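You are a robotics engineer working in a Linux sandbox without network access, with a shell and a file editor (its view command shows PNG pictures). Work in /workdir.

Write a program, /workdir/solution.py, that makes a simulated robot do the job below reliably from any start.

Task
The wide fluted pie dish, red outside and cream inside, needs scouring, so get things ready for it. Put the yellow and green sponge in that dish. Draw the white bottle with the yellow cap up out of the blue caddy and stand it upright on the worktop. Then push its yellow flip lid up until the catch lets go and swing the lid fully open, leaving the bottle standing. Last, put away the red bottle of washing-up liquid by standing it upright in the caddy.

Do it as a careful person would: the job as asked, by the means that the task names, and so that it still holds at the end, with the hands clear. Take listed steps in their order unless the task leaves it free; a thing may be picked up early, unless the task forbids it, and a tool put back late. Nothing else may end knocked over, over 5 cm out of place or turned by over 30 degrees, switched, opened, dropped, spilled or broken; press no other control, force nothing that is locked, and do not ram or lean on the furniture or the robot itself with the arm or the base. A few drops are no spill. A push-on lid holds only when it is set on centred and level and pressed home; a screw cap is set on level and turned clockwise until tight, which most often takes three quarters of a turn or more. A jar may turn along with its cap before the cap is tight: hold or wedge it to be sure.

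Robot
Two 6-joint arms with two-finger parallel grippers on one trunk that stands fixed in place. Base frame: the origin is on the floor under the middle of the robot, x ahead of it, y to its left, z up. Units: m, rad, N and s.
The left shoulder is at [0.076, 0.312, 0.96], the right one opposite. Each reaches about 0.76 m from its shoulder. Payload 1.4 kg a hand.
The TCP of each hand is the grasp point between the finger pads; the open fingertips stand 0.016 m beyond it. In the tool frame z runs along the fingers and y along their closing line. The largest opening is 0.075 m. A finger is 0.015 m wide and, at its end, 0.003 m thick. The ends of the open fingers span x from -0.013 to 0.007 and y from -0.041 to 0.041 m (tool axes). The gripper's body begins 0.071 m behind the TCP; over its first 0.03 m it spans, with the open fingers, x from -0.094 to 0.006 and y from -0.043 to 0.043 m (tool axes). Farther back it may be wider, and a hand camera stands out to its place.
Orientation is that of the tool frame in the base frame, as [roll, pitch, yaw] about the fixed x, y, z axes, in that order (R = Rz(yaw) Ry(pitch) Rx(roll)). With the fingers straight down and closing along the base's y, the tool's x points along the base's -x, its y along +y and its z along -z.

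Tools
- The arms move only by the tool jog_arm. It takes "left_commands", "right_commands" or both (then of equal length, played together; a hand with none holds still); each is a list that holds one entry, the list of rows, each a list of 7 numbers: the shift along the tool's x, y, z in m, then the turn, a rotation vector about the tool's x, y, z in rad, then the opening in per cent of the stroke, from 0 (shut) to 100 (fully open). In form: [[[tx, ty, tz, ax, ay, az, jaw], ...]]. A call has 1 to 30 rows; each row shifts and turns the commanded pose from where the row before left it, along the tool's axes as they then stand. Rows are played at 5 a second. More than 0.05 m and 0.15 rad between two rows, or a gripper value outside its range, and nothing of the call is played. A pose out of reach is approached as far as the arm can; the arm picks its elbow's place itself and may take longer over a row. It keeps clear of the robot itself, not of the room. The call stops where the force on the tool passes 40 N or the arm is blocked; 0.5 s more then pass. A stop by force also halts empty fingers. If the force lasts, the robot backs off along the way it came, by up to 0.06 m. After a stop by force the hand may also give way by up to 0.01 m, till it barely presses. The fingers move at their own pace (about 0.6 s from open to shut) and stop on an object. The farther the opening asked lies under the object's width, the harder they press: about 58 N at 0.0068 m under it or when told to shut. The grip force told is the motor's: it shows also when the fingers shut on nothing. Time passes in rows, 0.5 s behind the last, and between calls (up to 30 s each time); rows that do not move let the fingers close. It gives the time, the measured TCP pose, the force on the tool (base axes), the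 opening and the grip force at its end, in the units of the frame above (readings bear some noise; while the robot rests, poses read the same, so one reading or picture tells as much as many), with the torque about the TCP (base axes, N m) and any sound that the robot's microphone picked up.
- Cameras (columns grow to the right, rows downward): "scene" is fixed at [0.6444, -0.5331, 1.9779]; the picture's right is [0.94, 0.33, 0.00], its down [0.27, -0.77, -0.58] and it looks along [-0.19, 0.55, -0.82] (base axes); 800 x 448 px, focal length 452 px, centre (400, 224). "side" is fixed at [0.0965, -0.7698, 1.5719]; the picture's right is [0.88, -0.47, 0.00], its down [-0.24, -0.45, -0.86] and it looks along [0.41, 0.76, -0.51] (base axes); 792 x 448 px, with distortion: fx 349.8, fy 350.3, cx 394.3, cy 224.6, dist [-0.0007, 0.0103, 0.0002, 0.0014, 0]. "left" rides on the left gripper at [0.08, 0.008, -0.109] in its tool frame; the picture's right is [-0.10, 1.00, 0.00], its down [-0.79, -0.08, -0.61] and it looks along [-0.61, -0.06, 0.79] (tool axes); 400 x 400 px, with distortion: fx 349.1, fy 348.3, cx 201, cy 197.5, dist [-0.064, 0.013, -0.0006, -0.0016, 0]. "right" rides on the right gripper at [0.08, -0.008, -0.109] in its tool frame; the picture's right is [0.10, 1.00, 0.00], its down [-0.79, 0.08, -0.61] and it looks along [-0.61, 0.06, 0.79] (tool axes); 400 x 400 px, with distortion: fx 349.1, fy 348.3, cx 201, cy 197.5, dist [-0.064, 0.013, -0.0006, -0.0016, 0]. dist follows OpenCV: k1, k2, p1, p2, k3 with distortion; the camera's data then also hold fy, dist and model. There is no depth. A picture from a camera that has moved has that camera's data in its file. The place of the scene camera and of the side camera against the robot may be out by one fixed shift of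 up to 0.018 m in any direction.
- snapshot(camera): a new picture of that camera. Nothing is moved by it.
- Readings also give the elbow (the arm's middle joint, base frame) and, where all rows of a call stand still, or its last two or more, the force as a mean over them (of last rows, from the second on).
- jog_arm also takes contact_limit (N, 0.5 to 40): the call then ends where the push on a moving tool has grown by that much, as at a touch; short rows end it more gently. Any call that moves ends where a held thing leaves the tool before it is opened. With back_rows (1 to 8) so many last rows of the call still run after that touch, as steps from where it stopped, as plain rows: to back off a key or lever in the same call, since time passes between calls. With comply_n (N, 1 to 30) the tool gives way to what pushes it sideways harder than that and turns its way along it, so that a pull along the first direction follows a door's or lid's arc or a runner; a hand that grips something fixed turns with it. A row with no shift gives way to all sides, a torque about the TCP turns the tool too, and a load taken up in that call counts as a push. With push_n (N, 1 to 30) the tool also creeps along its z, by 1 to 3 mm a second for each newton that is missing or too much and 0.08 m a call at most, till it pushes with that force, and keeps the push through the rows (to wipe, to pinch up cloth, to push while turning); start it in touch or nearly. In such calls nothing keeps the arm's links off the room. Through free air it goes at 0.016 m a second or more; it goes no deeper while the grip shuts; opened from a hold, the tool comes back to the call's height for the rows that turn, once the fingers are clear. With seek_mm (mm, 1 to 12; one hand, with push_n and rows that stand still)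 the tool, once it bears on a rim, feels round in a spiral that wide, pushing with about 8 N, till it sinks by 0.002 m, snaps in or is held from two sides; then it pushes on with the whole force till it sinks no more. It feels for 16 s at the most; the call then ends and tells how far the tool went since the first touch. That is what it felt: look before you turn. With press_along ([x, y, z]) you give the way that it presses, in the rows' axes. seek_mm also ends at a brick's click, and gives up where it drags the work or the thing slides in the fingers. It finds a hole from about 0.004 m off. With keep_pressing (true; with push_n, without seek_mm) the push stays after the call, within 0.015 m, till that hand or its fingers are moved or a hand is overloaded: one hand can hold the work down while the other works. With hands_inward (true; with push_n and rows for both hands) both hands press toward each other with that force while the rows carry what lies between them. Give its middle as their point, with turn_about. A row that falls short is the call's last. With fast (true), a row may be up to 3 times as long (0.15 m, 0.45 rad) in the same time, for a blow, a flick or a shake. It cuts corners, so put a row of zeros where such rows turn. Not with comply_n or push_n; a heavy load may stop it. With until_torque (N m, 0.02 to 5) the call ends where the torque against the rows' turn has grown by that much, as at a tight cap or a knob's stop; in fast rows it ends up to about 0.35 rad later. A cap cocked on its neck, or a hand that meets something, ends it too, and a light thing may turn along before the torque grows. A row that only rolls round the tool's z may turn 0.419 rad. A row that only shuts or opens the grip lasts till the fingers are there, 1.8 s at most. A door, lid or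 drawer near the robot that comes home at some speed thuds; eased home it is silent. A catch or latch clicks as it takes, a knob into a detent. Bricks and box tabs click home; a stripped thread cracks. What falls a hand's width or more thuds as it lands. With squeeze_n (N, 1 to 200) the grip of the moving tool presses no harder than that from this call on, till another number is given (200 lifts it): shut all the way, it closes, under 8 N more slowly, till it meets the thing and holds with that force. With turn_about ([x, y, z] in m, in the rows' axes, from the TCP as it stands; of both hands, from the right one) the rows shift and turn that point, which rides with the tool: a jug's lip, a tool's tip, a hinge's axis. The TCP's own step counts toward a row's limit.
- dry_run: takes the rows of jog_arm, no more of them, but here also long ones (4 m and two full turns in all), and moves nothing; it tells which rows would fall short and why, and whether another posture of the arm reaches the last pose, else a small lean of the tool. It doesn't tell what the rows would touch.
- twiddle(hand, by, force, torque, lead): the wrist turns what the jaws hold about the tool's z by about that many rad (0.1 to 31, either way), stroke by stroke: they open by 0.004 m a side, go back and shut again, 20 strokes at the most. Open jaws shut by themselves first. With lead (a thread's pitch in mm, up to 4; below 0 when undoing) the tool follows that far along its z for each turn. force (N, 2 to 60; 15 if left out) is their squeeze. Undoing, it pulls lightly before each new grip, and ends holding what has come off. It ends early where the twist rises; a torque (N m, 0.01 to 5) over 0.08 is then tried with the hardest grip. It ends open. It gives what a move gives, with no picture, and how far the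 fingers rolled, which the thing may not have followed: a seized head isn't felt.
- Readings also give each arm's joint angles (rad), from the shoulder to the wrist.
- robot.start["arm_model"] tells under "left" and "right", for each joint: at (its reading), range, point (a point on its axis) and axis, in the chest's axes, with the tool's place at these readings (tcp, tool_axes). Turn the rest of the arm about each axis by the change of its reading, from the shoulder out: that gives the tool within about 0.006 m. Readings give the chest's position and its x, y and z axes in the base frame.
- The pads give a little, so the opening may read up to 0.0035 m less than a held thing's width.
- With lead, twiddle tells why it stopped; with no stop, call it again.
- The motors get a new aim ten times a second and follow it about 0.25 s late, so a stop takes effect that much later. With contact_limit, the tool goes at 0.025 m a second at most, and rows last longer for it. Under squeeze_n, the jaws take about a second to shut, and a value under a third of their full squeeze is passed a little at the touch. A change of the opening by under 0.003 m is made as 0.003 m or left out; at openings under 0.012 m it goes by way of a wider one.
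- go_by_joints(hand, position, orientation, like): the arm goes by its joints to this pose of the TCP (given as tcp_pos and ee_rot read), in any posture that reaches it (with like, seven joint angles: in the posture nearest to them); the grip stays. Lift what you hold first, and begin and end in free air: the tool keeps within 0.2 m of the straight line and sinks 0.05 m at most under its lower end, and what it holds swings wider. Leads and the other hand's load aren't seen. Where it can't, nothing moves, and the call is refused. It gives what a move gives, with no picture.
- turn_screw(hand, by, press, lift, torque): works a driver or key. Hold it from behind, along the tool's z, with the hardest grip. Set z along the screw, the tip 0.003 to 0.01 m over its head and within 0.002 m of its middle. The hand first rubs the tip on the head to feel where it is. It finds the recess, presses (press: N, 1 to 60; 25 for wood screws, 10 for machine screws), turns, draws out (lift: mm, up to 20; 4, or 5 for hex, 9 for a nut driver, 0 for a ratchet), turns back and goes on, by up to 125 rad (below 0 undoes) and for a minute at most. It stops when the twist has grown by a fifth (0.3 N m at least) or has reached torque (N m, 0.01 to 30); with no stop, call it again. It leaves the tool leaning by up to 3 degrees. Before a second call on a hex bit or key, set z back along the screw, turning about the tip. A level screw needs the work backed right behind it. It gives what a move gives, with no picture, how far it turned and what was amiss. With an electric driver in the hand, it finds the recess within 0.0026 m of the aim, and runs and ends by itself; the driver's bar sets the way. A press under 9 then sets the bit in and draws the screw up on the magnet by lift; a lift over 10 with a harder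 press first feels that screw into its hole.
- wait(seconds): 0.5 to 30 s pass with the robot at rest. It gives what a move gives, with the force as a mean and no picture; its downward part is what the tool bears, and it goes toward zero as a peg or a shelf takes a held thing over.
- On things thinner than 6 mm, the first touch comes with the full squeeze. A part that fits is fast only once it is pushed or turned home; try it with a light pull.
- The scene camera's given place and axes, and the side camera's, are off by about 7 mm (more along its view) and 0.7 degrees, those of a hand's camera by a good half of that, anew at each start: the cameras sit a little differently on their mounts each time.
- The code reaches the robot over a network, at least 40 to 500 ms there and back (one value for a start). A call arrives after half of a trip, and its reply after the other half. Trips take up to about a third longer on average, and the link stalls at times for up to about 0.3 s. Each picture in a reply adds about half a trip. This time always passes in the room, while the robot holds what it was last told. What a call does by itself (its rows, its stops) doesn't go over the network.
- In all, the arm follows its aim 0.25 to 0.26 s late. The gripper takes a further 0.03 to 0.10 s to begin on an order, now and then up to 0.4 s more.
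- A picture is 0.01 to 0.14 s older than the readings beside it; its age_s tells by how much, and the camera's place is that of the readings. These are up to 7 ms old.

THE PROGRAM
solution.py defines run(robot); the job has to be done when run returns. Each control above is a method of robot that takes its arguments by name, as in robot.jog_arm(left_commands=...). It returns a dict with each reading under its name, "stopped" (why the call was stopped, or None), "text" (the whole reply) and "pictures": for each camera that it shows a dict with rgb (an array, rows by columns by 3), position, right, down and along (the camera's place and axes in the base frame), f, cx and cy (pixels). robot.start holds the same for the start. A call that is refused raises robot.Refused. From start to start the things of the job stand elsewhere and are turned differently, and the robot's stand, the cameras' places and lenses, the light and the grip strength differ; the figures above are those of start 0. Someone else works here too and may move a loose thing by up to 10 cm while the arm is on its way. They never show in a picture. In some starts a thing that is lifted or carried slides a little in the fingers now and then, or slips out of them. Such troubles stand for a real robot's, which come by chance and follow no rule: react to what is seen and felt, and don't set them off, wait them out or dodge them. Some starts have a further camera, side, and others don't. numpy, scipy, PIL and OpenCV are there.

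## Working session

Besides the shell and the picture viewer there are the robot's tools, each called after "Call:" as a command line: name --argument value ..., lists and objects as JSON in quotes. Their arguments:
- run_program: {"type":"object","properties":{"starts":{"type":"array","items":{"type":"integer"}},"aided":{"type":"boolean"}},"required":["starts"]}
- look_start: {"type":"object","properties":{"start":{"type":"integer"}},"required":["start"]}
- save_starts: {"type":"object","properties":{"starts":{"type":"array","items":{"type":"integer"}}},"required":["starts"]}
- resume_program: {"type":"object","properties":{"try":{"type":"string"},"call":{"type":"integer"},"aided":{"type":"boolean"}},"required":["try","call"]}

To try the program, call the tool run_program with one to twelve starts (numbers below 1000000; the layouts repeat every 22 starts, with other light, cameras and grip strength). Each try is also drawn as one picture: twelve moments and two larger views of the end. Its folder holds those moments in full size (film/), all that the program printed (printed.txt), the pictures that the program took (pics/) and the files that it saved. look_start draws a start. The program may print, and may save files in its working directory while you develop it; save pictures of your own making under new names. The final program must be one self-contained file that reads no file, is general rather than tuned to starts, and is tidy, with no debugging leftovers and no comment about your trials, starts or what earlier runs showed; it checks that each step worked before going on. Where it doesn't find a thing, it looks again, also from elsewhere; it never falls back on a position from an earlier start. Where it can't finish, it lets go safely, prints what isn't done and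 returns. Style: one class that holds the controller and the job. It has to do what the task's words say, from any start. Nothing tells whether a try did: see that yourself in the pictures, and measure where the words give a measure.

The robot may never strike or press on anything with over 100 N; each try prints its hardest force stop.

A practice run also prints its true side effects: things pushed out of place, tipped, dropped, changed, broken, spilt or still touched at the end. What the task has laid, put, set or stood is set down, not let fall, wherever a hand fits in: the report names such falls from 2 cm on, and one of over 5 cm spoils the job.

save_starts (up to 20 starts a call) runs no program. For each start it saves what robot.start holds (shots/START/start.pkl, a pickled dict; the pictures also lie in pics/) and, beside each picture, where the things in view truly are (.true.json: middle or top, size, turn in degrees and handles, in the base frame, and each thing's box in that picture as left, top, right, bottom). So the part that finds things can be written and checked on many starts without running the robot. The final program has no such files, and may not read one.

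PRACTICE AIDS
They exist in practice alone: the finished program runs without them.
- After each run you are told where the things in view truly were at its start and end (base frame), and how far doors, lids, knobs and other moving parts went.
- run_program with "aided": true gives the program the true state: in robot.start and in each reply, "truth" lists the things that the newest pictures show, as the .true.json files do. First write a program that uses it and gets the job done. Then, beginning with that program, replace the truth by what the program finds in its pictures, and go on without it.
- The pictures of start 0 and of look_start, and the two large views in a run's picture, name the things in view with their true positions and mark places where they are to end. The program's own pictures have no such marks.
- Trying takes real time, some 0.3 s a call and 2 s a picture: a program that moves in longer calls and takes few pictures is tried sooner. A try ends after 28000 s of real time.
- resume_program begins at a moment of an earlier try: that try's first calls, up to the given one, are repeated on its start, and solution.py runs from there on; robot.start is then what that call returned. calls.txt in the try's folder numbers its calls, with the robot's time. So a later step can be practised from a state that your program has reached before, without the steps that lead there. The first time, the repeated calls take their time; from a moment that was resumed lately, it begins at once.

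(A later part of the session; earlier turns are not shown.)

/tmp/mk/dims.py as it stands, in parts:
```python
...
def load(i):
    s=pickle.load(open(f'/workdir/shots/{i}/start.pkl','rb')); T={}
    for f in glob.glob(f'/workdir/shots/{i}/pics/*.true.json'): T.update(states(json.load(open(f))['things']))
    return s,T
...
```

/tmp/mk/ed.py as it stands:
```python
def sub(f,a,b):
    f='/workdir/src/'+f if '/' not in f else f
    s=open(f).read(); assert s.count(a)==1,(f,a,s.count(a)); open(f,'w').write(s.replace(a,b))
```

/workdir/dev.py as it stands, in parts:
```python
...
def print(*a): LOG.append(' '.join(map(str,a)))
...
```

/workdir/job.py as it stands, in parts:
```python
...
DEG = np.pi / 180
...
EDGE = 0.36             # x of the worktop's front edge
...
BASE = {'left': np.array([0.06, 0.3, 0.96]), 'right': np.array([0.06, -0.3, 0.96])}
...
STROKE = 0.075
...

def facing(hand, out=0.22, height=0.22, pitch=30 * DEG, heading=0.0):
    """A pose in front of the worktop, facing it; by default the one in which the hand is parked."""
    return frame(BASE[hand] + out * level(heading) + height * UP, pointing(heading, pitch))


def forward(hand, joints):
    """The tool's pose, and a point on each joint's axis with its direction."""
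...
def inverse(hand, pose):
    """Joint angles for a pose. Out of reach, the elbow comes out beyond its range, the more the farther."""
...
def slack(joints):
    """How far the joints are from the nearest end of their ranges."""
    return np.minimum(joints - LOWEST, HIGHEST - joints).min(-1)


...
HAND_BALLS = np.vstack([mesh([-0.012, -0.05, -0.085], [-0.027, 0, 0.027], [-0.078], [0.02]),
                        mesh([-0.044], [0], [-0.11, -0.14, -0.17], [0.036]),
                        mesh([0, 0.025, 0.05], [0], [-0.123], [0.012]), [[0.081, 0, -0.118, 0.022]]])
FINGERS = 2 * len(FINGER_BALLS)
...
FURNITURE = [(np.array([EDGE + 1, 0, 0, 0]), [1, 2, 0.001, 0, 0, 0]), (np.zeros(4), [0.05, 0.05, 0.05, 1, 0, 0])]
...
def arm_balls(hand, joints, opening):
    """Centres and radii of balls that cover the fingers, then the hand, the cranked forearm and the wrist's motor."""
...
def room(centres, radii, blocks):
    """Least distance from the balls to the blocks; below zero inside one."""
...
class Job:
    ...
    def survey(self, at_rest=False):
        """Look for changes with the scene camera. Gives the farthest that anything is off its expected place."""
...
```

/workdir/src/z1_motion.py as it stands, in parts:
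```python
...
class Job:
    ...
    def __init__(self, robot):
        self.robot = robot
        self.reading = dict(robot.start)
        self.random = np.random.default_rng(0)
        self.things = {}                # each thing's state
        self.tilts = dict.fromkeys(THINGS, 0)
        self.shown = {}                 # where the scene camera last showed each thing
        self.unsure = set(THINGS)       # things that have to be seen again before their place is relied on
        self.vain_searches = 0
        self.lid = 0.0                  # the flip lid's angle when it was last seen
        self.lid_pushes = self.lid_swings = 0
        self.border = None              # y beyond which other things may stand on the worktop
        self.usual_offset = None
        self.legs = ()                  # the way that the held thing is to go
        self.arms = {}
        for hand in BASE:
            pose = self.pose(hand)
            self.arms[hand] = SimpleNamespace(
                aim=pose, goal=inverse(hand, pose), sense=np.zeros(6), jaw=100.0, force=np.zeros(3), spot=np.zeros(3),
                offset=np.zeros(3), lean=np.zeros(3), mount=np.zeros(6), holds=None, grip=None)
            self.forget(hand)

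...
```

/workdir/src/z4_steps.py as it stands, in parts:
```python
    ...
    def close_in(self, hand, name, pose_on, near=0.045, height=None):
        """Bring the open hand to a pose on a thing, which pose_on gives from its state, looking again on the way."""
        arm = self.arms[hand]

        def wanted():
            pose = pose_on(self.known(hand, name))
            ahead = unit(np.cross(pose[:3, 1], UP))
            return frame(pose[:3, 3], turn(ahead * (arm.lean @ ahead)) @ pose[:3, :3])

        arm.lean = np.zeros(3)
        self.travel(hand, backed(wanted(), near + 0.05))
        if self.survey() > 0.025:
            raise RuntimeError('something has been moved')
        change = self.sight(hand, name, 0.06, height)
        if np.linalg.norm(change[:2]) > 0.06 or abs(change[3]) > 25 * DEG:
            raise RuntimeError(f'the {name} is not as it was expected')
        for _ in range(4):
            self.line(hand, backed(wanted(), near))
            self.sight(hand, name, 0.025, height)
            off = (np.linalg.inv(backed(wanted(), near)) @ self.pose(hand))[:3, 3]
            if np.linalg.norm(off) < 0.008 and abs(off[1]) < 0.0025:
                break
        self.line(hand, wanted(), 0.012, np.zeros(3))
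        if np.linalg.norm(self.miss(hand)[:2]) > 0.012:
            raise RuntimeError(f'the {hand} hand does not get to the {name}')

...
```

View /workdir/view/q.png

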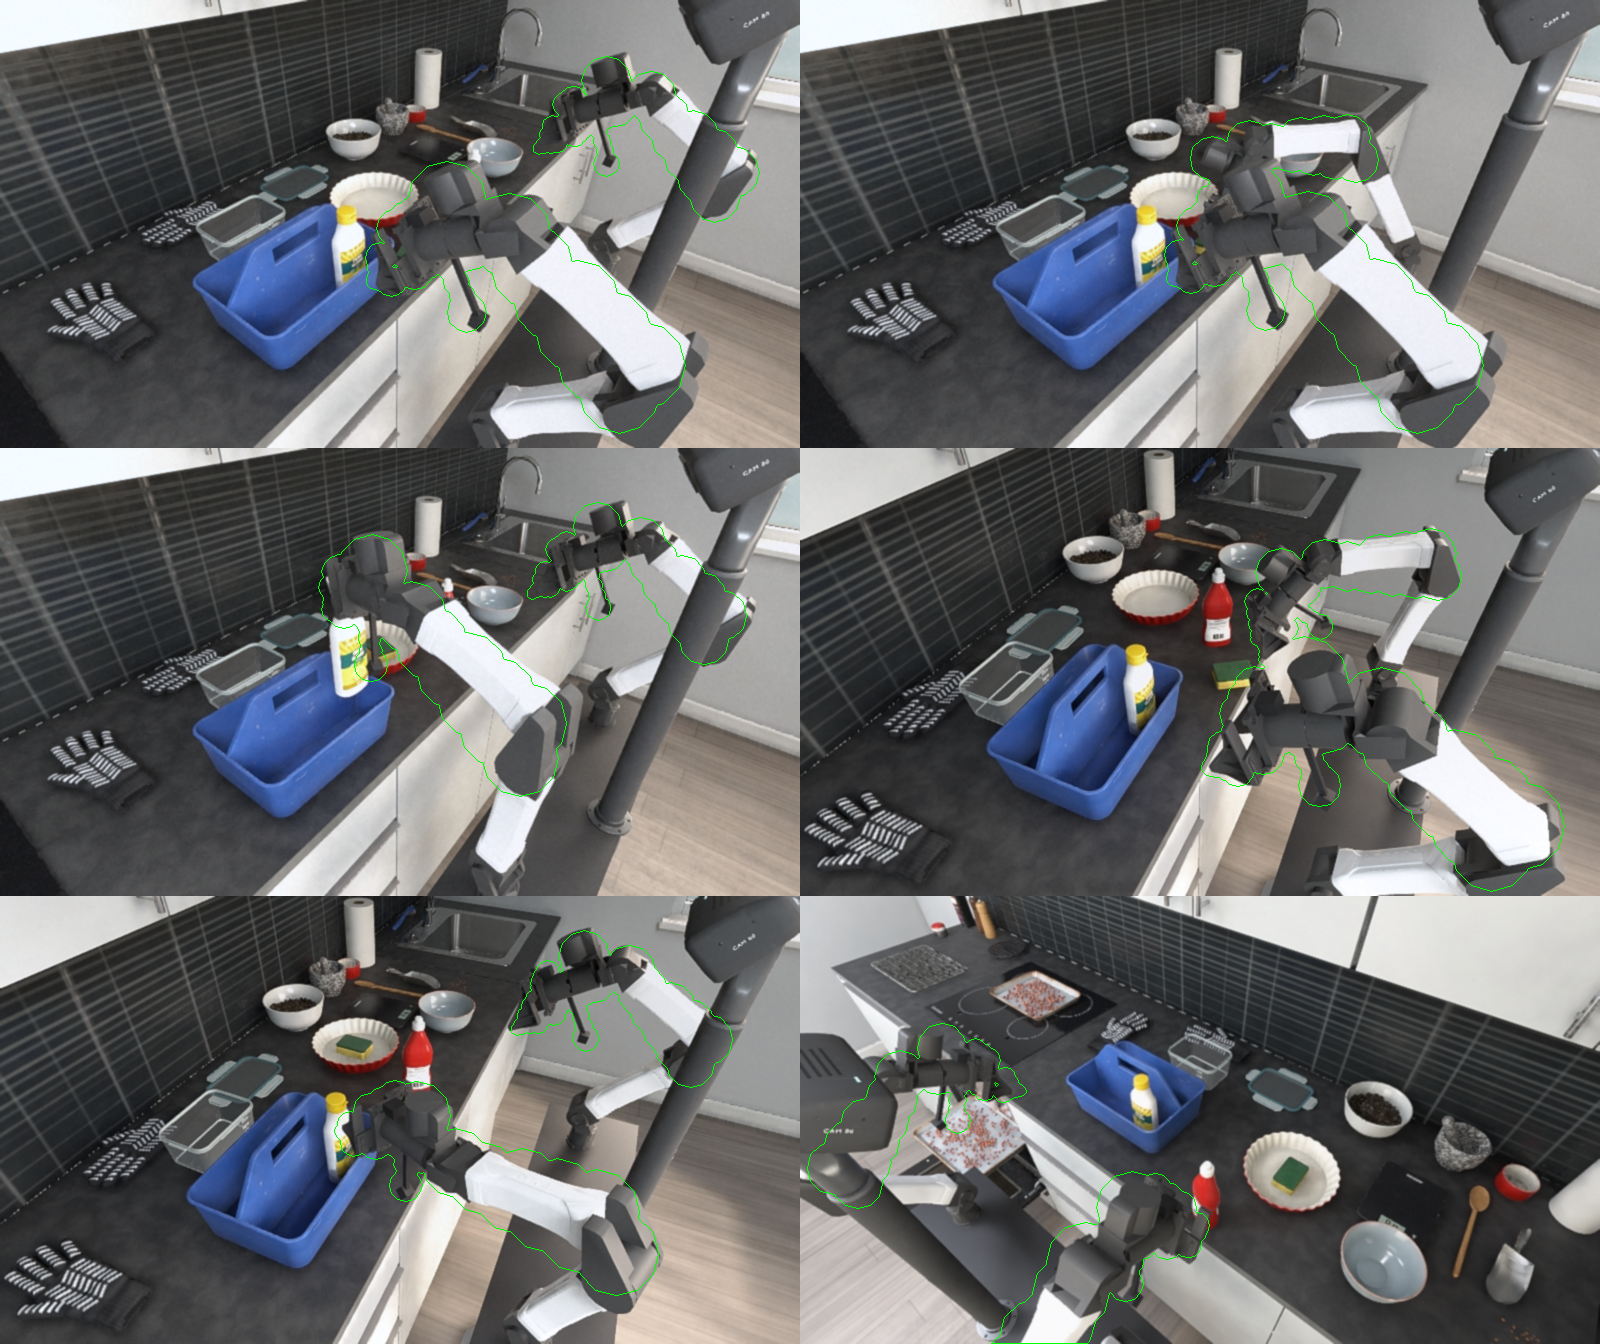

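```bash
cd /workdir && python3 - <<'E'
import sys; sys.path.insert(0,'tools')
from ed import sub
sub('src/z4_steps.py','''        if self.survey() > 0.025:
            raise RuntimeError('something has been moved')
''','''        self.alarms = self.alarms + 1 if self.survey() > 0.025 * (1 + self.alarms) else 0
        if self.alarms:
            raise RuntimeError('something has been moved')
''')
sub('src/z1_motion.py','''        self.vain_searches = 0
''','''        self.vain_searches = 0
        self.alarms = 0                 # how often in a row an approach has been given up because things had moved
''')
E
python3 tools/build.py; python3 tools/loop136.py; cat tools/svq2.py tools/mock5.py tools/mock4.py; nproc
```

```text
   in sight 0.43818432 gone False
105_scene 0.024 set() [ 0.55  -0.262  0.923  2.333  0.    -0.   ]
   in sight 1.0 gone False
107_scene 0.0 set() [ 0.55  -0.262  0.923  2.333  0.    -0.   ]
   in sight 0.43818432 gone False
115_scene 0.0 set() [ 0.55  -0.262  0.923  2.333  0.    -0.   ]
117_right [ 0.55  -0.262  0.923  2.333  0.    -0.   ]
   in sight 1.0 gone False
120_scene 0.0 set() [ 0.55  -0.262  0.923  2.333  0.    -0.   ]
   in sight 0.43818432 gone False
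128_scene 0.0 set() [ 0.55  -0.262  0.923  2.333  0.    -0.   ]
"""svq.py NAME run:call ... : print and draw every find of a thing in an at-rest survey"""
from dset import *
ims=[]
for a in sys.argv[2:]:
    run,c=a.split(':'); e=next(entries(run,lambda e:e['call']==int(c)))
    j=job_of(e); j.shown=copy.deepcopy(e.get('shown')) or {n:(v.copy(),0) for n,v in j.things.items() if n not in j.unsure}
    of,os_,ofit=job.find,job.search,job.fit; got=[]; last={}
    def s2(*a):
        r=os_(*a); last['score']=r[0]; return r
    def fit2(*a):
        r=ofit(*a); last['fit']=r; return r
    def f2(v,th,g,*a):
        r=of(v,th,g,*a)
        if th.name==sys.argv[1]:
            s=last['fit'][0]; got.append((v,th,s)); print('  tilt',0,'reach',a,s[:4].round(3),f"score {last['score']:.2f} sup {last['fit'][1]:.2f} sight {in_sight(v,th.shape,s):.2f} cov {coverage(v,th.shape,s):.0f} contrast {contrast(v,th.shape,s):.1f}",r is not None)
        return r
    print(a,'guess',j.things[sys.argv[1]][:4].round(3),'true',e['T'].get(sys.argv[1]))
    job.find,job.search,job.fit=f2,s2,fit2; j.survey(False); job.find,job.search,job.fit=of,os_,ofit
    for v,th,r in got:
        im=draw(v,[(th.shape,r)],3); u=project(v,got[0][2][:3]+0.08*UP)*3; x,y=int(np.clip(u[0]-250,0,1900)),int(np.clip(u[1]-250,0,844))
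        ims.append(im[y:y+500,x:x+500])
mont(ims,4,'/workdir/view/p.png')
"""mock5.py LO HI: planning on random new layouts; prints dead ends"""
from mock4 import *
def layout(rng):
    while True:
        cx,cy=min(rng.uniform(0.53,0.66),0.6),rng.uniform(0.15,0.33)
        T=dict(caddy=np.array([cx,cy,TOP,-np.pi/2,0,0]),white=np.array([cx-0.059,cy-0.09,TOP+0.004,-np.pi/2,0,0]))
        for n,(x0,x1),(y0,y1) in (('sponge',(0.40,0.49),(-0.355,-0.22)),('red',(0.40,0.515),(-0.56,-0.39)),('dish',(0.64,0.745),(-0.54,-0.33))):
            T[n]=np.array([rng.uniform(x0,x1),cy+rng.uniform(y0,y1),TOP,rng.uniform(-np.pi,np.pi)*(n!='dish'),0,0])
        if distance(T['sponge'],T['red'])>0.12 and distance(T['red'],T['dish'])>0.185 and distance(T['sponge'],T['dish'])>0.2: return T
def go(seed):
    rng=np.random.default_rng(seed); T=layout(rng)
    m=N(seed%22,T); m.rng=rng; m.random=np.random.default_rng(seed); t=time.time()
    job.print=lambda *a:m.out.append('\n     !!'+' '.join(map(str,a))) if a[0] not in('Next:','The job is done.') else 0
    try: m.run()
    except SystemExit: m.out.append('DEAD '+' '.join(f'{n[0]}{v[[0,1,3]].round(3)}' for n,v in m.W.items()))
    print(seed,f'{time.time()-t:.0f}s',*[o for o in m.out if not o.lstrip('-').isdigit()],flush=True)
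if __name__=='__main__':
    for k in (range(int(sys.argv[1]),int(sys.argv[2])) if len(sys.argv)>2 else eval(sys.argv[1])): go(k)
"""mock4.py LO HI [nudge] [layouts]: planning with noisy places; prints dead ends"""
from mock3 import *
class N(M):
    nudge=0
    def jitter(s,n,a,yaw=0):
        s.W[n]=s.W[n]+np.r_[s.rng.normal(size=2)*a,0,s.rng.normal()*yaw,0,0]
    def let_go(s,h):
        n=s.arms[h].holds; super().let_go(h)
        if n: s.W[n][2]=s.things[n][2]; s.jitter(n,0.004 if s.site_of(n)=='caddy' else 0.009,0.08)
    def recover(s,*a):
        s.k=getattr(s,'k',0)+1
        if s.k>2: raise SystemExit
        super().recover(*a)
    def move(s,names):
        for _ in range(200):
            d=np.r_[level(s.rng.uniform(0,7))*s.rng.uniform(0.04,0.1),s.rng.uniform(-0.4,0.4)*(names[0]!='caddy'),0,0]
            rest=s.blocks('left',{n:v for n,v in s.W.items() if n not in names})[:-1]
            pts=np.vstack([placed(s.W[n]+d,around(b,0.0)*[1,1,0]+0.01*UP) for n in names for b in s.thing(n).blocks[:1]])
            if pts[:,0].min()>EDGE+0.02 and pts[:,0].max()<0.85 and room(pts,0.0,solid(rest))>0.015: break
        else: return
        for n in names: s.W[n]=s.W[n]+d
        s.out.append(f'<{names[0][0]} {d[0]*1e3:.0f},{d[1]*1e3:.0f}>'); s.survey()
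    def best_plan(s,name,*a):
        if s.nudge and s.rng.random()<0.35:
            s.nudge-=1; n=s.rng.choice([name,name,'dish' if name=='sponge' else name])
            if s.site_of(n)!='caddy': s.move([n])
        p=super().best_plan(name,*a); mg=np.array(s.rate_legs(p.legs,p.choice[None])[0])[:,0]
        s.out.append(f"@{mg.argmin()} c{p.cost:.1f} {s.W[p.legs[0][0]][:2].round(2)}->{p.choice[4:6].round(2)}"); return p
def go(seed,nudge,lay=None):
    i=seed%22 if lay is None else lay[seed%len(lay)]
    m=N(i); m.rng=np.random.default_rng(seed); m.random=np.random.default_rng(seed); m.nudge=nudge; t=time.time()
    for n in ('sponge','red bottle','dish'): m.jitter(n,0.008,0.08*(n!='dish'))
    d=np.r_[m.rng.normal(size=2)*0.01+[0.008,0],0,0,0,0]
    for n in m.W: m.W[n]=m.W[n]+d
    job.print=lambda *a:m.out.append('\n     !!'+' '.join(map(str,a))) if a[0] not in('Next:','The job is done.') else 0
    try: m.run()
    except SystemExit: m.out.append('DEAD '+' '.join(f'{n[0]}{v[[0,1,3]].round(3)}' for n,v in m.W.items()))
    print(seed,f'L{i} {time.time()-t:.0f}s',*[o for o in m.out if not o.lstrip('-').isdigit()],f"d={distance(m.W['white bottle'],m.W['red bottle']):.2f}",flush=True)
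if __name__=='__main__':
    for k in range(int(sys.argv[1]),int(sys.argv[2])): go(k,int(sys.argv[3]) if len(sys.argv)>3 else 0,eval(sys.argv[4]) if len(sys.argv)>4 else None)
2
```

```bash
cd /workdir/tools && export OMP_NUM_THREADS=1 OPENBLAS_NUM_THREADS=1; (timeout 540 python3 mock5.py 0 25 > /tmp/m5a.txt 2>&1 &  timeout 540 python3 mock5.py 25 50 > /tmp/m5b.txt 2>&1; wait); cat /tmp/m5a.txt /tmp/m5b.txt | wc -l; grep -c -E "DEAD|!!" /tmp/m5a.txt /tmp/m5b.txt; grep -E "DEAD|!!" -B1 /tmp/m5a.txt /tmp/m5b.txt | cut -c1-250; head -3 /tmp/m5a.txt | cut -c1-300
```

```text
18
/tmp/m5a.txt:1
/tmp/m5b.txt:0
/tmp/m5a.txt-5 169s |rRw+sRd(5) @19 c4.2 [ 0.45 -0.25]->[ 0.44 -0.16] 
/tmp/m5a.txt:     !!Trouble: there is no room to move the sponge |sRd(5) @2 c4.2 [ 0.49 -0.01]->[-0. -0.] |rRw+wLw(17) @17 c0.8 [ 0.44 -0.16]->[ 0.46 -0.3 ] |wLw(18) @0 c0.7 [0.5  0.14]->[ 0.44 -0.1 ] |lid [h130 p3 s13 m27 at 0.44 yaw -60] |rRc(27) @
0 42s |sRd(17) @2 c2.4 [ 0.4  -0.15]->[-0.01  0.  ] |wLw(19) @0 c0.6 [0.54 0.11]->[ 0.44 -0.08] |lid [h130 p2 s14 m32 at 0.43 yaw -63] |rRc(26) @8 c1.0 [ 0.5  -0.26]->[ 0.07 -0.07]
1 67s |rRw+sRd(23) @22 c1.5 [ 0.45 -0.1 ]->[0.59 0.  ] |sRd(22) @5 c1.5 [0.41 0.09]->[-0.01 -0.  ] |wLw(28) @0 c0.4 [0.54 0.23]->[ 0.44 -0.11] |lid [h130 p3 s14 m34 at 0.44 yaw -82] |rLc(23) @14 c0.7 [0.6  0.01]->[ 0.   -0.06]
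2 52s |sRd(24) @5 c0.9 [ 0.47 -0.14]->[-0.01  0.  ] |wLw(17) @0 c0.7 [0.51 0.11]->[ 0.44 -0.12] |lid [h130 p2 s14 m29 at 0.44 yaw -57] |rRc(27) @14 c0.9 [ 0.48 -0.32]->[ 0.06 -0.07]
```

```bash
cd /workdir && python3 - <<'E'
import glob,json,re
rows={}
for d in sorted(glob.glob('runs/0*_start*')):
    n=int(d.split('start')[1])
    try: p=json.load(open(d+'/pics/000_scene.json'))
    except Exception: continue
    t=open(d+'/calls.txt').read().strip().split('\n')[-1].split()
    tr=open(d+'/printed.txt').read().count('Trouble')
    rows[n]=(p['position'],t[1],tr,d[5:8])
for n,(p,t,tr,r) in sorted(rows.items(),key=lambda kv:-kv[1][0][1]):
    if p[1]>0.3: print(n,n%22,[round(x,2) for x in p],t,tr,r,end=' | ')
print(len(rows))
E
```

```text
116 6 [-0.01, 1.22, 2.31] 234.9 0 055 | 34 12 [0.67, 1.19, 1.83] 305.1 1 035 | 113 3 [0.78, 1.14, 2.0] 269.3 0 053 | 93 5 [0.53, 1.14, 1.9] 364.9 0 050 | 68 2 [0.7, 1.09, 1.88] 385.3 0 047 | 145 13 [0.28, 1.09, 1.86] 288.7 1 063 | 100 12 [0.1, 1.07, 1.93] 226.7 0 052 | 2 2 [0.52, 1.07, 1.94] 269.1 0 018 | 49 5 [-0.02, 1.06, 1.84] 362.4 0 039 | 16 16 [0.44, 1.03, 2.0] 300.8 1 033 | 112 2 [0.7, 1.0, 2.01] 273.5 0 053 | 5 5 [0.22, 0.99, 2.05] 47.9 0 037 | 54 10 [-0.07, 0.95, 1.9] 352.5 0 039 | 69 3 [0.47, 0.95, 1.7] 312.6 0 047 | 27 5 [0.18, 0.95, 2.09] 329.1 1 035 | 10 10 [0.32, 0.94, 2.1] 272.3 0 022 | 137 5 [0.32, 0.94, 2.14] 371.6 3 063 | 84 18 [-0.6, 0.9, 2.26] 327.6 0 049 | 122 12 [0.49, 0.89, 1.69] 252.8 0 053 | 3 3 [0.63, 0.88, 1.79] 53.2 0 036 | 90 2 [0.75, 0.88, 2.13] 361.9 0 050 | 70 4 [0.46, 0.85, 1.76] 489.2 4 048 | 62 18 [0.61, 0.85, 1.78] 348.4 0 047 | 20 20 [0.27, 0.85, 1.78] 194.7 0 033 | 65 21 [-0.19, 0.85, 1.93] 781.1 7 048 | 78 12 [0.41, 0.84, 1.75] 261.3 0 049 | 94 6 [0.03, 0.82, 2.13] 261.7 0 050 | 128 18 [0.53, 0.82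, 1.83] 318.2 0 056 | 98 10 [0.36, 0.82, 1.7] 338.3 0 051 | 24 2 [0.29, 0.81, 1.65] 265.3 0 035 | 97 9 [0.18, 0.81, 1.73] 232.7 0 050 | 56 12 [0.45, 0.8, 1.8] 285.2 1 055 | 44 0 [0.24, 0.8, 1.77] 267.4 0 039 | 12 12 [0.45, 0.8, 1.81] 42.4 0 037 | 57 13 [0.45, 0.79, 1.71] 346.6 0 039 | 141 9 [0.27, 0.77, 1.82] 248.8 0 063 | 96 8 [0.3, 0.77, 2.21] 343.6 1 050 | 114 4 [0.4, 0.75, 1.87] 284.3 0 053 | 144 12 [0.65, 0.75, 1.84] 215.9 0 063 | 71 5 [0.08, 0.74, 1.7] 444.2 2 048 | 45 1 [0.07, 0.74, 2.26] 286.1 0 038 | 102 14 [0.68, 0.73, 1.81] 307.1 0 050 | 136 4 [-0.03, 0.72, 1.65] 640.2 2 064 | 115 5 [0.22, 0.72, 1.82] 327.6 1 053 | 55 11 [0.51, 0.72, 1.8] 283.0 0 039 | 30 8 [0.37, 0.72, 1.77] 698.9 7 035 | 72 6 [0.13, 0.72, 1.74] 247.2 1 055 | 107 19 [0.09, 0.71, 1.79] 336.3 0 051 | 52 8 [0.2, 0.71, 1.72] 316.8 0 039 | 138 6 [0.29, 0.71, 1.84] 238.7 1 063 | 147 15 [0.27, 0.71, 1.69] 220.1 0 063 | 85 19 [0.19, 0.7, 1.85] 323.3 0 049 | 28 6 [0.27, 0.7, 1.84] 289.0 2 035 | 123 13 [-0.16, 0.69, 2.06] 289.0 0 056 | 130 20 [-0.05, 0.69, 1.74] 250.9 1 056 | 13 13 [0.28, 0.69, 1.8] 238.0 6 022 | 26 4 [0.26, 0.69, 1.89] 281.3 0 035 | 79 13 [0.21, 0.68, 1.78] 389.3 3 049 | 99 11 [0.42, 0.68, 1.83] 259.0 0 051 | 105 17 [0.55, 0.68, 1.87] 268.0 0 051 | 14 14 [0.04, 0.67, 2.26] 295.6 1 033 | 91 3 [0.64, 0.66, 2.0] 319.4 0 050 | 143 11 [0.69, 0.66, 1.85] 236.2 0 063 | 6 6 [0.41, 0.65, 1.92] 241.3 6 022 | 4 4 [-0.01, 0.65, 2.25] 236.2 0 021 | 142 10 [0.05, 0.64, 1.74] 318.6 1 063 | 1 1 [0.04, 0.64, 1.85] 42.2 0 037 | 61 17 [0.44, 0.64, 1.91] 243.3 0 047 | 53 9 [0.1, 0.63, 1.88] 247.2 0 039 | 140 8 [0.51, 0.62, 1.89] 270.9 0 063 | 118 8 [0.07, 0.61, 1.76] 307.5 0 053 | 64 20 [-0.03, 0.61, 1.84] 482.0 7 048 | 15 15 [0.27, 0.59, 1.85] 240.8 0 022 | 60 16 [0.03, 0.59, 1.78] 329.3 0 047 | 81 15 [0.16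, 0.59, 1.8] 267.0 0 049 | 86 20 [0.03, 0.59, 1.89] 342.3 1 049 | 106 18 [-0.12, 0.59, 1.76] 357.7 0 051 | 22 0 [0.72, 0.58, 1.99] 203.5 0 035 | 126 16 [0.04, 0.58, 1.8] 247.2 0 056 | 75 9 [0.01, 0.58, 1.87] 316.1 3 048 | 125 15 [0.68, 0.57, 1.87] 251.9 0 056 | 87 21 [0.54, 0.57, 1.96] 281.9 0 049 | 92 4 [-0.06, 0.56, 1.79] 345.2 0 050 | 82 16 [0.6, 0.56, 1.96] 258.6 0 049 | 117 7 [0.16, 0.56, 1.94] 229.2 3 053 | 101 13 [0.21, 0.56, 1.9] 259.7 0 051 | 121 11 [0.54, 0.53, 1.98] 307.9 0 053 | 76 10 [0.17, 0.53, 1.93] 347.2 0 049 | 43 21 [0.03, 0.52, 1.87] 247.4 0 039 | 67 1 [-0.07, 0.5, 1.87] 247.0 0 047 | 17 17 [0.28, 0.49, 1.99] 223.1 0 033 | 59 15 [0.35, 0.49, 1.96] 290.2 0 039 | 40 18 [-0.06, 0.48, 1.9] 287.7 0 038 | 131 21 [0.04, 0.46, 1.91] 258.3 0 056 | 83 17 [0.11, 0.44, 1.95] 302.6 3 049 | 142
```

```bash
cd /workdir && cat > tools/parkopt.py <<'E'
import sys; sys.path[:0]=['/workdir','/workdir/tools']
import glob,json,numpy as np
from job import *
C={}
for d in sorted(glob.glob('runs/0*_start*')):
    try: C[int(d.split('start')[1])]=json.load(open(d+'/pics/000_scene.json'))['position']
    except Exception: pass
C=np.array(list(C.values())); rng=np.random.default_rng(0)
# points of things for the left/right arm to hide
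N=60; cy=rng.uniform(0.05,0.33,N)
P=dict(sponge=np.c_[rng.uniform(.40,.49,N),cy+rng.uniform(-.355,-.22,N),np.full(N,0.945)],
       red=np.c_[rng.uniform(.40,.52,N),cy+rng.uniform(-.56,-.39,N),np.full(N,1.06)],
       dish=np.c_[rng.uniform(.64,.745,N),cy+rng.uniform(-.54,-.33,N),np.full(N,0.96)],
       white=np.c_[rng.uniform(.48,.54,N),cy-0.09,np.full(N,1.12)],
       white2=np.c_[rng.uniform(.42,.47,N),rng.uniform(-.15,-.05,N),np.full(N,1.12)])
def hidden(hand,q):
    c,r=arm_balls(hand,q,STROKE); _,pts,_=forward(hand,q)
    c=np.vstack([c,np.linspace(pts[1],pts[2],5)]); r=np.r_[r,[0.045]*5]; out={}
    for n,p in P.items():
        d=p[None]-C[:,None]; L=np.linalg.norm(d,axis=2,keepdims=True); d=d/L
        w=c[None,None]-C[:,None,None]; t=(w*d[:,:,None]).sum(-1)
        out[n]=((np.sqrt(np.maximum((w*w).sum(-1)-t*t,0))<r+0.012)&(t<L)).any(-1).mean()
    return out
for hand,sg in(('left',1),('right',-1)):
    print(hand,'now',{k:round(v,3) for k,v in hidden(hand,inverse(hand,facing(hand))).items()},inverse(hand,facing(hand)).round(2))
    res=[]
    for out in(0.18,0.22,0.26):
      for h in(0.0,0.04,0.1,0.16,0.22):
        for pitch in(0,15,30,45,60,80):
          for hd in(0,25,50):
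            q=inverse(hand,facing(hand,out,h,pitch*DEG,sg*hd*DEG))
            if slack(q)<0.12: continue
            c,r=arm_balls(hand,q,STROKE)
            if (c[:,0]+r).max()>EDGE-0.04 or room(c,r,FURNITURE)<0.04: continue
            H=hidden(hand,q); res.append((sum(H.values()),out,h,pitch,hd,{k:round(float(v),3) for k,v in H.items()},q.round(2)))
    res.sort(key=lambda r:r[0])
    for r in res[:6]+[r for r in res if r[4]==0][:5]: print('  ',round(r[0],3),*r[1:])
E
python3 tools/parkopt.py
```

```text
left now {'sponge': np.float64(0.062), 'red': np.float64(0.006), 'dish': np.float64(0.0), 'white': np.float64(0.0), 'white2': np.float64(0.007)} [ 0.   -0.69  1.74  1.05  0.    0.  ]
   0.0 0.18 0.0 30 0 {'sponge': 0.0, 'red': 0.0, 'dish': 0.0, 'white': 0.0, 'white2': 0.0} [ 0.   -1.35  2.75  0.69  0.    0.  ]
   0.0 0.18 0.0 30 25 {'sponge': 0.0, 'red': 0.0, 'dish': 0.0, 'white': 0.0, 'white2': 0.0} [ 0.44 -1.35  2.75  0.69  0.   -0.  ]
   0.0 0.18 0.0 30 50 {'sponge': 0.0, 'red': 0.0, 'dish': 0.0, 'white': 0.0, 'white2': 0.0} [ 0.87 -1.35  2.75  0.69  0.   -0.  ]
   0.0 0.18 0.0 45 0 {'sponge': 0.0, 'red': 0.0, 'dish': 0.0, 'white': 0.0, 'white2': 0.0} [ 0.   -1.01  2.58  0.79  0.    0.  ]
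   0.0 0.18 0.0 45 25 {'sponge': 0.0, 'red': 0.0, 'dish': 0.0, 'white': 0.0, 'white2': 0.0} [ 0.44 -1.01  2.58  0.79  0.   -0.  ]
   0.0 0.18 0.0 45 50 {'sponge': 0.0, 'red': 0.0, 'dish': 0.0, 'white': 0.0, 'white2': 0.0} [ 0.87 -1.01  2.58  0.79  0.   -0.  ]
   0.0 0.18 0.0 30 0 {'sponge': 0.0, 'red': 0.0, 'dish': 0.0, 'white': 0.0, 'white2': 0.0} [ 0.   -1.35  2.75  0.69  0.    0.  ]
   0.0 0.18 0.0 45 0 {'sponge': 0.0, 'red': 0.0, 'dish': 0.0, 'white': 0.0, 'white2': 0.0} [ 0.   -1.01  2.58  0.79  0.    0.  ]
   0.0 0.18 0.04 30 0 {'sponge': 0.0, 'red': 0.0, 'dish': 0.0, 'white': 0.0, 'white2': 0.0} [ 0.   -1.25  2.59  0.76  0.    0.  ]
   0.0 0.18 0.1 15 0 {'sponge': 0.0, 'red': 0.0, 'dish': 0.0, 'white': 0.0, 'white2': 0.0} [ 0.   -1.38  2.53  0.68  0.    0.  ]
   0.0 0.22 0.0 30 0 {'sponge': 0.0, 'red': 0.0, 'dish': 0.0, 'white': 0.0, 'white2': 0.0} [ 0.   -1.1   2.76  0.44  0.    0.  ]
right now {'sponge': np.float64(0.034), 'red': np.float64(0.005), 'dish': np.float64(0.0), 'white': np.float64(0.0), 'white2': np.float64(0.006)} [ 0.   -0.69  1.74  1.05  0.    0.  ]
   0.0 0.18 0.0 30 0 {'sponge': 0.0, 'red': 0.0, 'dish': 0.0, 'white': 0.0, 'white2': 0.0} [ 0.   -1.35  2.75  0.69  0.    0.  ]
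   0.0 0.18 0.0 30 25 {'sponge': 0.0, 'red': 0.0, 'dish': 0.0, 'white': 0.0, 'white2': 0.0} [-0.44 -1.35  2.75  0.69 -0.    0.  ]
   0.0 0.18 0.0 30 50 {'sponge': 0.0, 'red': 0.0, 'dish': 0.0, 'white': 0.0, 'white2': 0.0} [-0.87 -1.35  2.75  0.69 -0.    0.  ]
   0.0 0.18 0.0 45 0 {'sponge': 0.0, 'red': 0.0, 'dish': 0.0, 'white': 0.0, 'white2': 0.0} [ 0.   -1.01  2.58  0.79  0.    0.  ]
   0.0 0.18 0.0 45 25 {'sponge': 0.0, 'red': 0.0, 'dish': 0.0, 'white': 0.0, 'white2': 0.0} [-0.44 -1.01  2.58  0.79 -0.    0.  ]
   0.0 0.18 0.0 45 50 {'sponge': 0.0, 'red': 0.0, 'dish': 0.0, 'white': 0.0, 'white2': 0.0} [-0.87 -1.01  2.58  0.79 -0.    0.  ]
   0.0 0.18 0.0 30 0 {'sponge': 0.0, 'red': 0.0, 'dish': 0.0, 'white': 0.0, 'white2': 0.0} [ 0.   -1.35  2.75  0.69  0.    0.  ]
   0.0 0.18 0.0 45 0 {'sponge': 0.0, 'red': 0.0, 'dish': 0.0, 'white': 0.0, 'white2': 0.0} [ 0.   -1.01  2.58  0.79  0.    0.  ]
   0.0 0.18 0.04 30 0 {'sponge': 0.0, 'red': 0.0, 'dish': 0.0, 'white': 0.0, 'white2': 0.0} [ 0.   -1.25  2.59  0.76  0.    0.  ]
   0.0 0.18 0.1 15 0 {'sponge': 0.0, 'red': 0.0, 'dish': 0.0, 'white': 0.0, 'white2': 0.0} [ 0.   -1.38  2.53  0.68  0.    0.  ]
   0.0 0.18 0.1 30 0 {'sponge': 0.0, 'red': 0.0, 'dish': 0.0, 'white': 0.0, 'white2': 0.0} [ 0.   -1.11  2.33  0.87  0.    0.  ]
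```

```bash
cd /workdir && sed -i '/^for hand,sg in/,$d' tools/parkopt.py && cat >> tools/parkopt.py <<'E'
for out,h,pitch in((.22,.22,30),(.22,.18,30),(.22,.16,30),(.22,.14,30),(.22,.12,30),(.2,.16,30),(.2,.14,30),(.22,.16,20),(.22,.14,20),(.2,.18,20),(.2,.16,20)):
    tot={}
    for hand in BASE:
        q=inverse(hand,facing(hand,out,h,pitch*DEG))
        for k,v in hidden(hand,q).items(): tot[k]=tot.get(k,0)+v
    c,r=arm_balls(hand,q,STROKE); _,pts,_=forward(hand,q); n=FINGERS+len(HAND_BALLS)
    print(out,h,pitch,{k:round(float(v),3) for k,v in tot.items()},q.round(2),'to shoulder',(np.linalg.norm(c[:n]-pts[1],axis=1)-r[:n]).min().round(3),'elbow',pts[2].round(2))
E
python3 tools/parkopt.py
```

```text
0.22 0.22 30 {'sponge': 0.095, 'red': 0.011, 'dish': 0.0, 'white': 0.0, 'white2': 0.013} [ 0.   -0.69  1.74  1.05  0.    0.  ] to shoulder 0.195 elbow [-0.09 -0.3   1.16]
0.22 0.18 30 {'sponge': 0.052, 'red': 0.002, 'dish': 0.0, 'white': 0.0, 'white2': 0.0} [ 0.   -0.79  1.95  0.93  0.    0.  ] to shoulder 0.156 elbow [-0.11 -0.3   1.15]
0.22 0.16 30 {'sponge': 0.038, 'red': 0.001, 'dish': 0.0, 'white': 0.0, 'white2': 0.0} [ 0.   -0.83  2.05  0.87  0.    0.  ] to shoulder 0.138 elbow [-0.12 -0.3   1.14]
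0.22 0.14 30 {'sponge': 0.025, 'red': 0.0, 'dish': 0.0, 'white': 0.0, 'white2': 0.0} [ 0.   -0.88  2.15  0.82  0.    0.  ] to shoulder 0.119 elbow [-0.12 -0.3   1.13]
0.22 0.12 30 {'sponge': 0.013, 'red': 0.0, 'dish': 0.0, 'white': 0.0, 'white2': 0.0} [ 0.   -0.92  2.24  0.77  0.    0.  ] to shoulder 0.101 elbow [-0.13 -0.3   1.12]
0.2 0.16 30 {'sponge': 0.021, 'red': 0.0, 'dish': 0.0, 'white': 0.0, 'white2': 0.0} [ 0.   -0.9   2.05  0.94  0.    0.  ] to shoulder 0.131 elbow [-0.13 -0.3   1.12]
0.2 0.14 30 {'sponge': 0.01, 'red': 0.0, 'dish': 0.0, 'white': 0.0, 'white2': 0.0} [ 0.   -0.94  2.15  0.89  0.    0.  ] to shoulder 0.112 elbow [-0.13 -0.3   1.12]
0.22 0.16 20 {'sponge': 0.013, 'red': 0.0, 'dish': 0.0, 'white': 0.0, 'white2': 0.0} [ 0.   -0.99  2.22  0.69  0.    0.  ] to shoulder 0.117 elbow [-0.14 -0.3   1.1 ]
0.22 0.14 20 {'sponge': 0.005, 'red': 0.0, 'dish': 0.0, 'white': 0.0, 'white2': 0.0} [ 0.   -1.04  2.31  0.65  0.    0.  ] to shoulder 0.099 elbow [-0.15 -0.3   1.09]
0.2 0.18 20 {'sponge': 0.011, 'red': 0.0, 'dish': 0.0, 'white': 0.0, 'white2': 0.0} [ 0.   -1.01  2.12  0.81  0.    0.  ] to shoulder 0.128 elbow [-0.14 -0.3   1.1 ]
0.2 0.16 20 {'sponge': 0.005, 'red': 0.0, 'dish': 0.0, 'white': 0.0, 'white2': 0.0} [ 0.   -1.06  2.21  0.77  0.    0.  ] to shoulder 0.109 elbow [-0.15 -0.3   1.09]
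```

```bash
cd /workdir && python3 - <<'E'
import sys; sys.path.insert(0,'tools')
from ed import sub
sub('src/d_arm.py','def facing(hand, out=0.22, height=0.22, pitch=30 * DEG, heading=0.0):','def facing(hand, out=0.2, height=0.15, pitch=30 * DEG, heading=0.0):')
sub('src/d_arm.py','by default the one in which the hand is parked."""','by default the hand is parked, low enough to hide little."""')
E
sed -i 's/^LIMIT=4/LIMIT=8/' dev.py; tools/devsol.sh; grep -n "parked" job.py
```

```text
579:    """A pose in front of the worktop, facing it; by default the hand is parked, low enough to hide little."""
```

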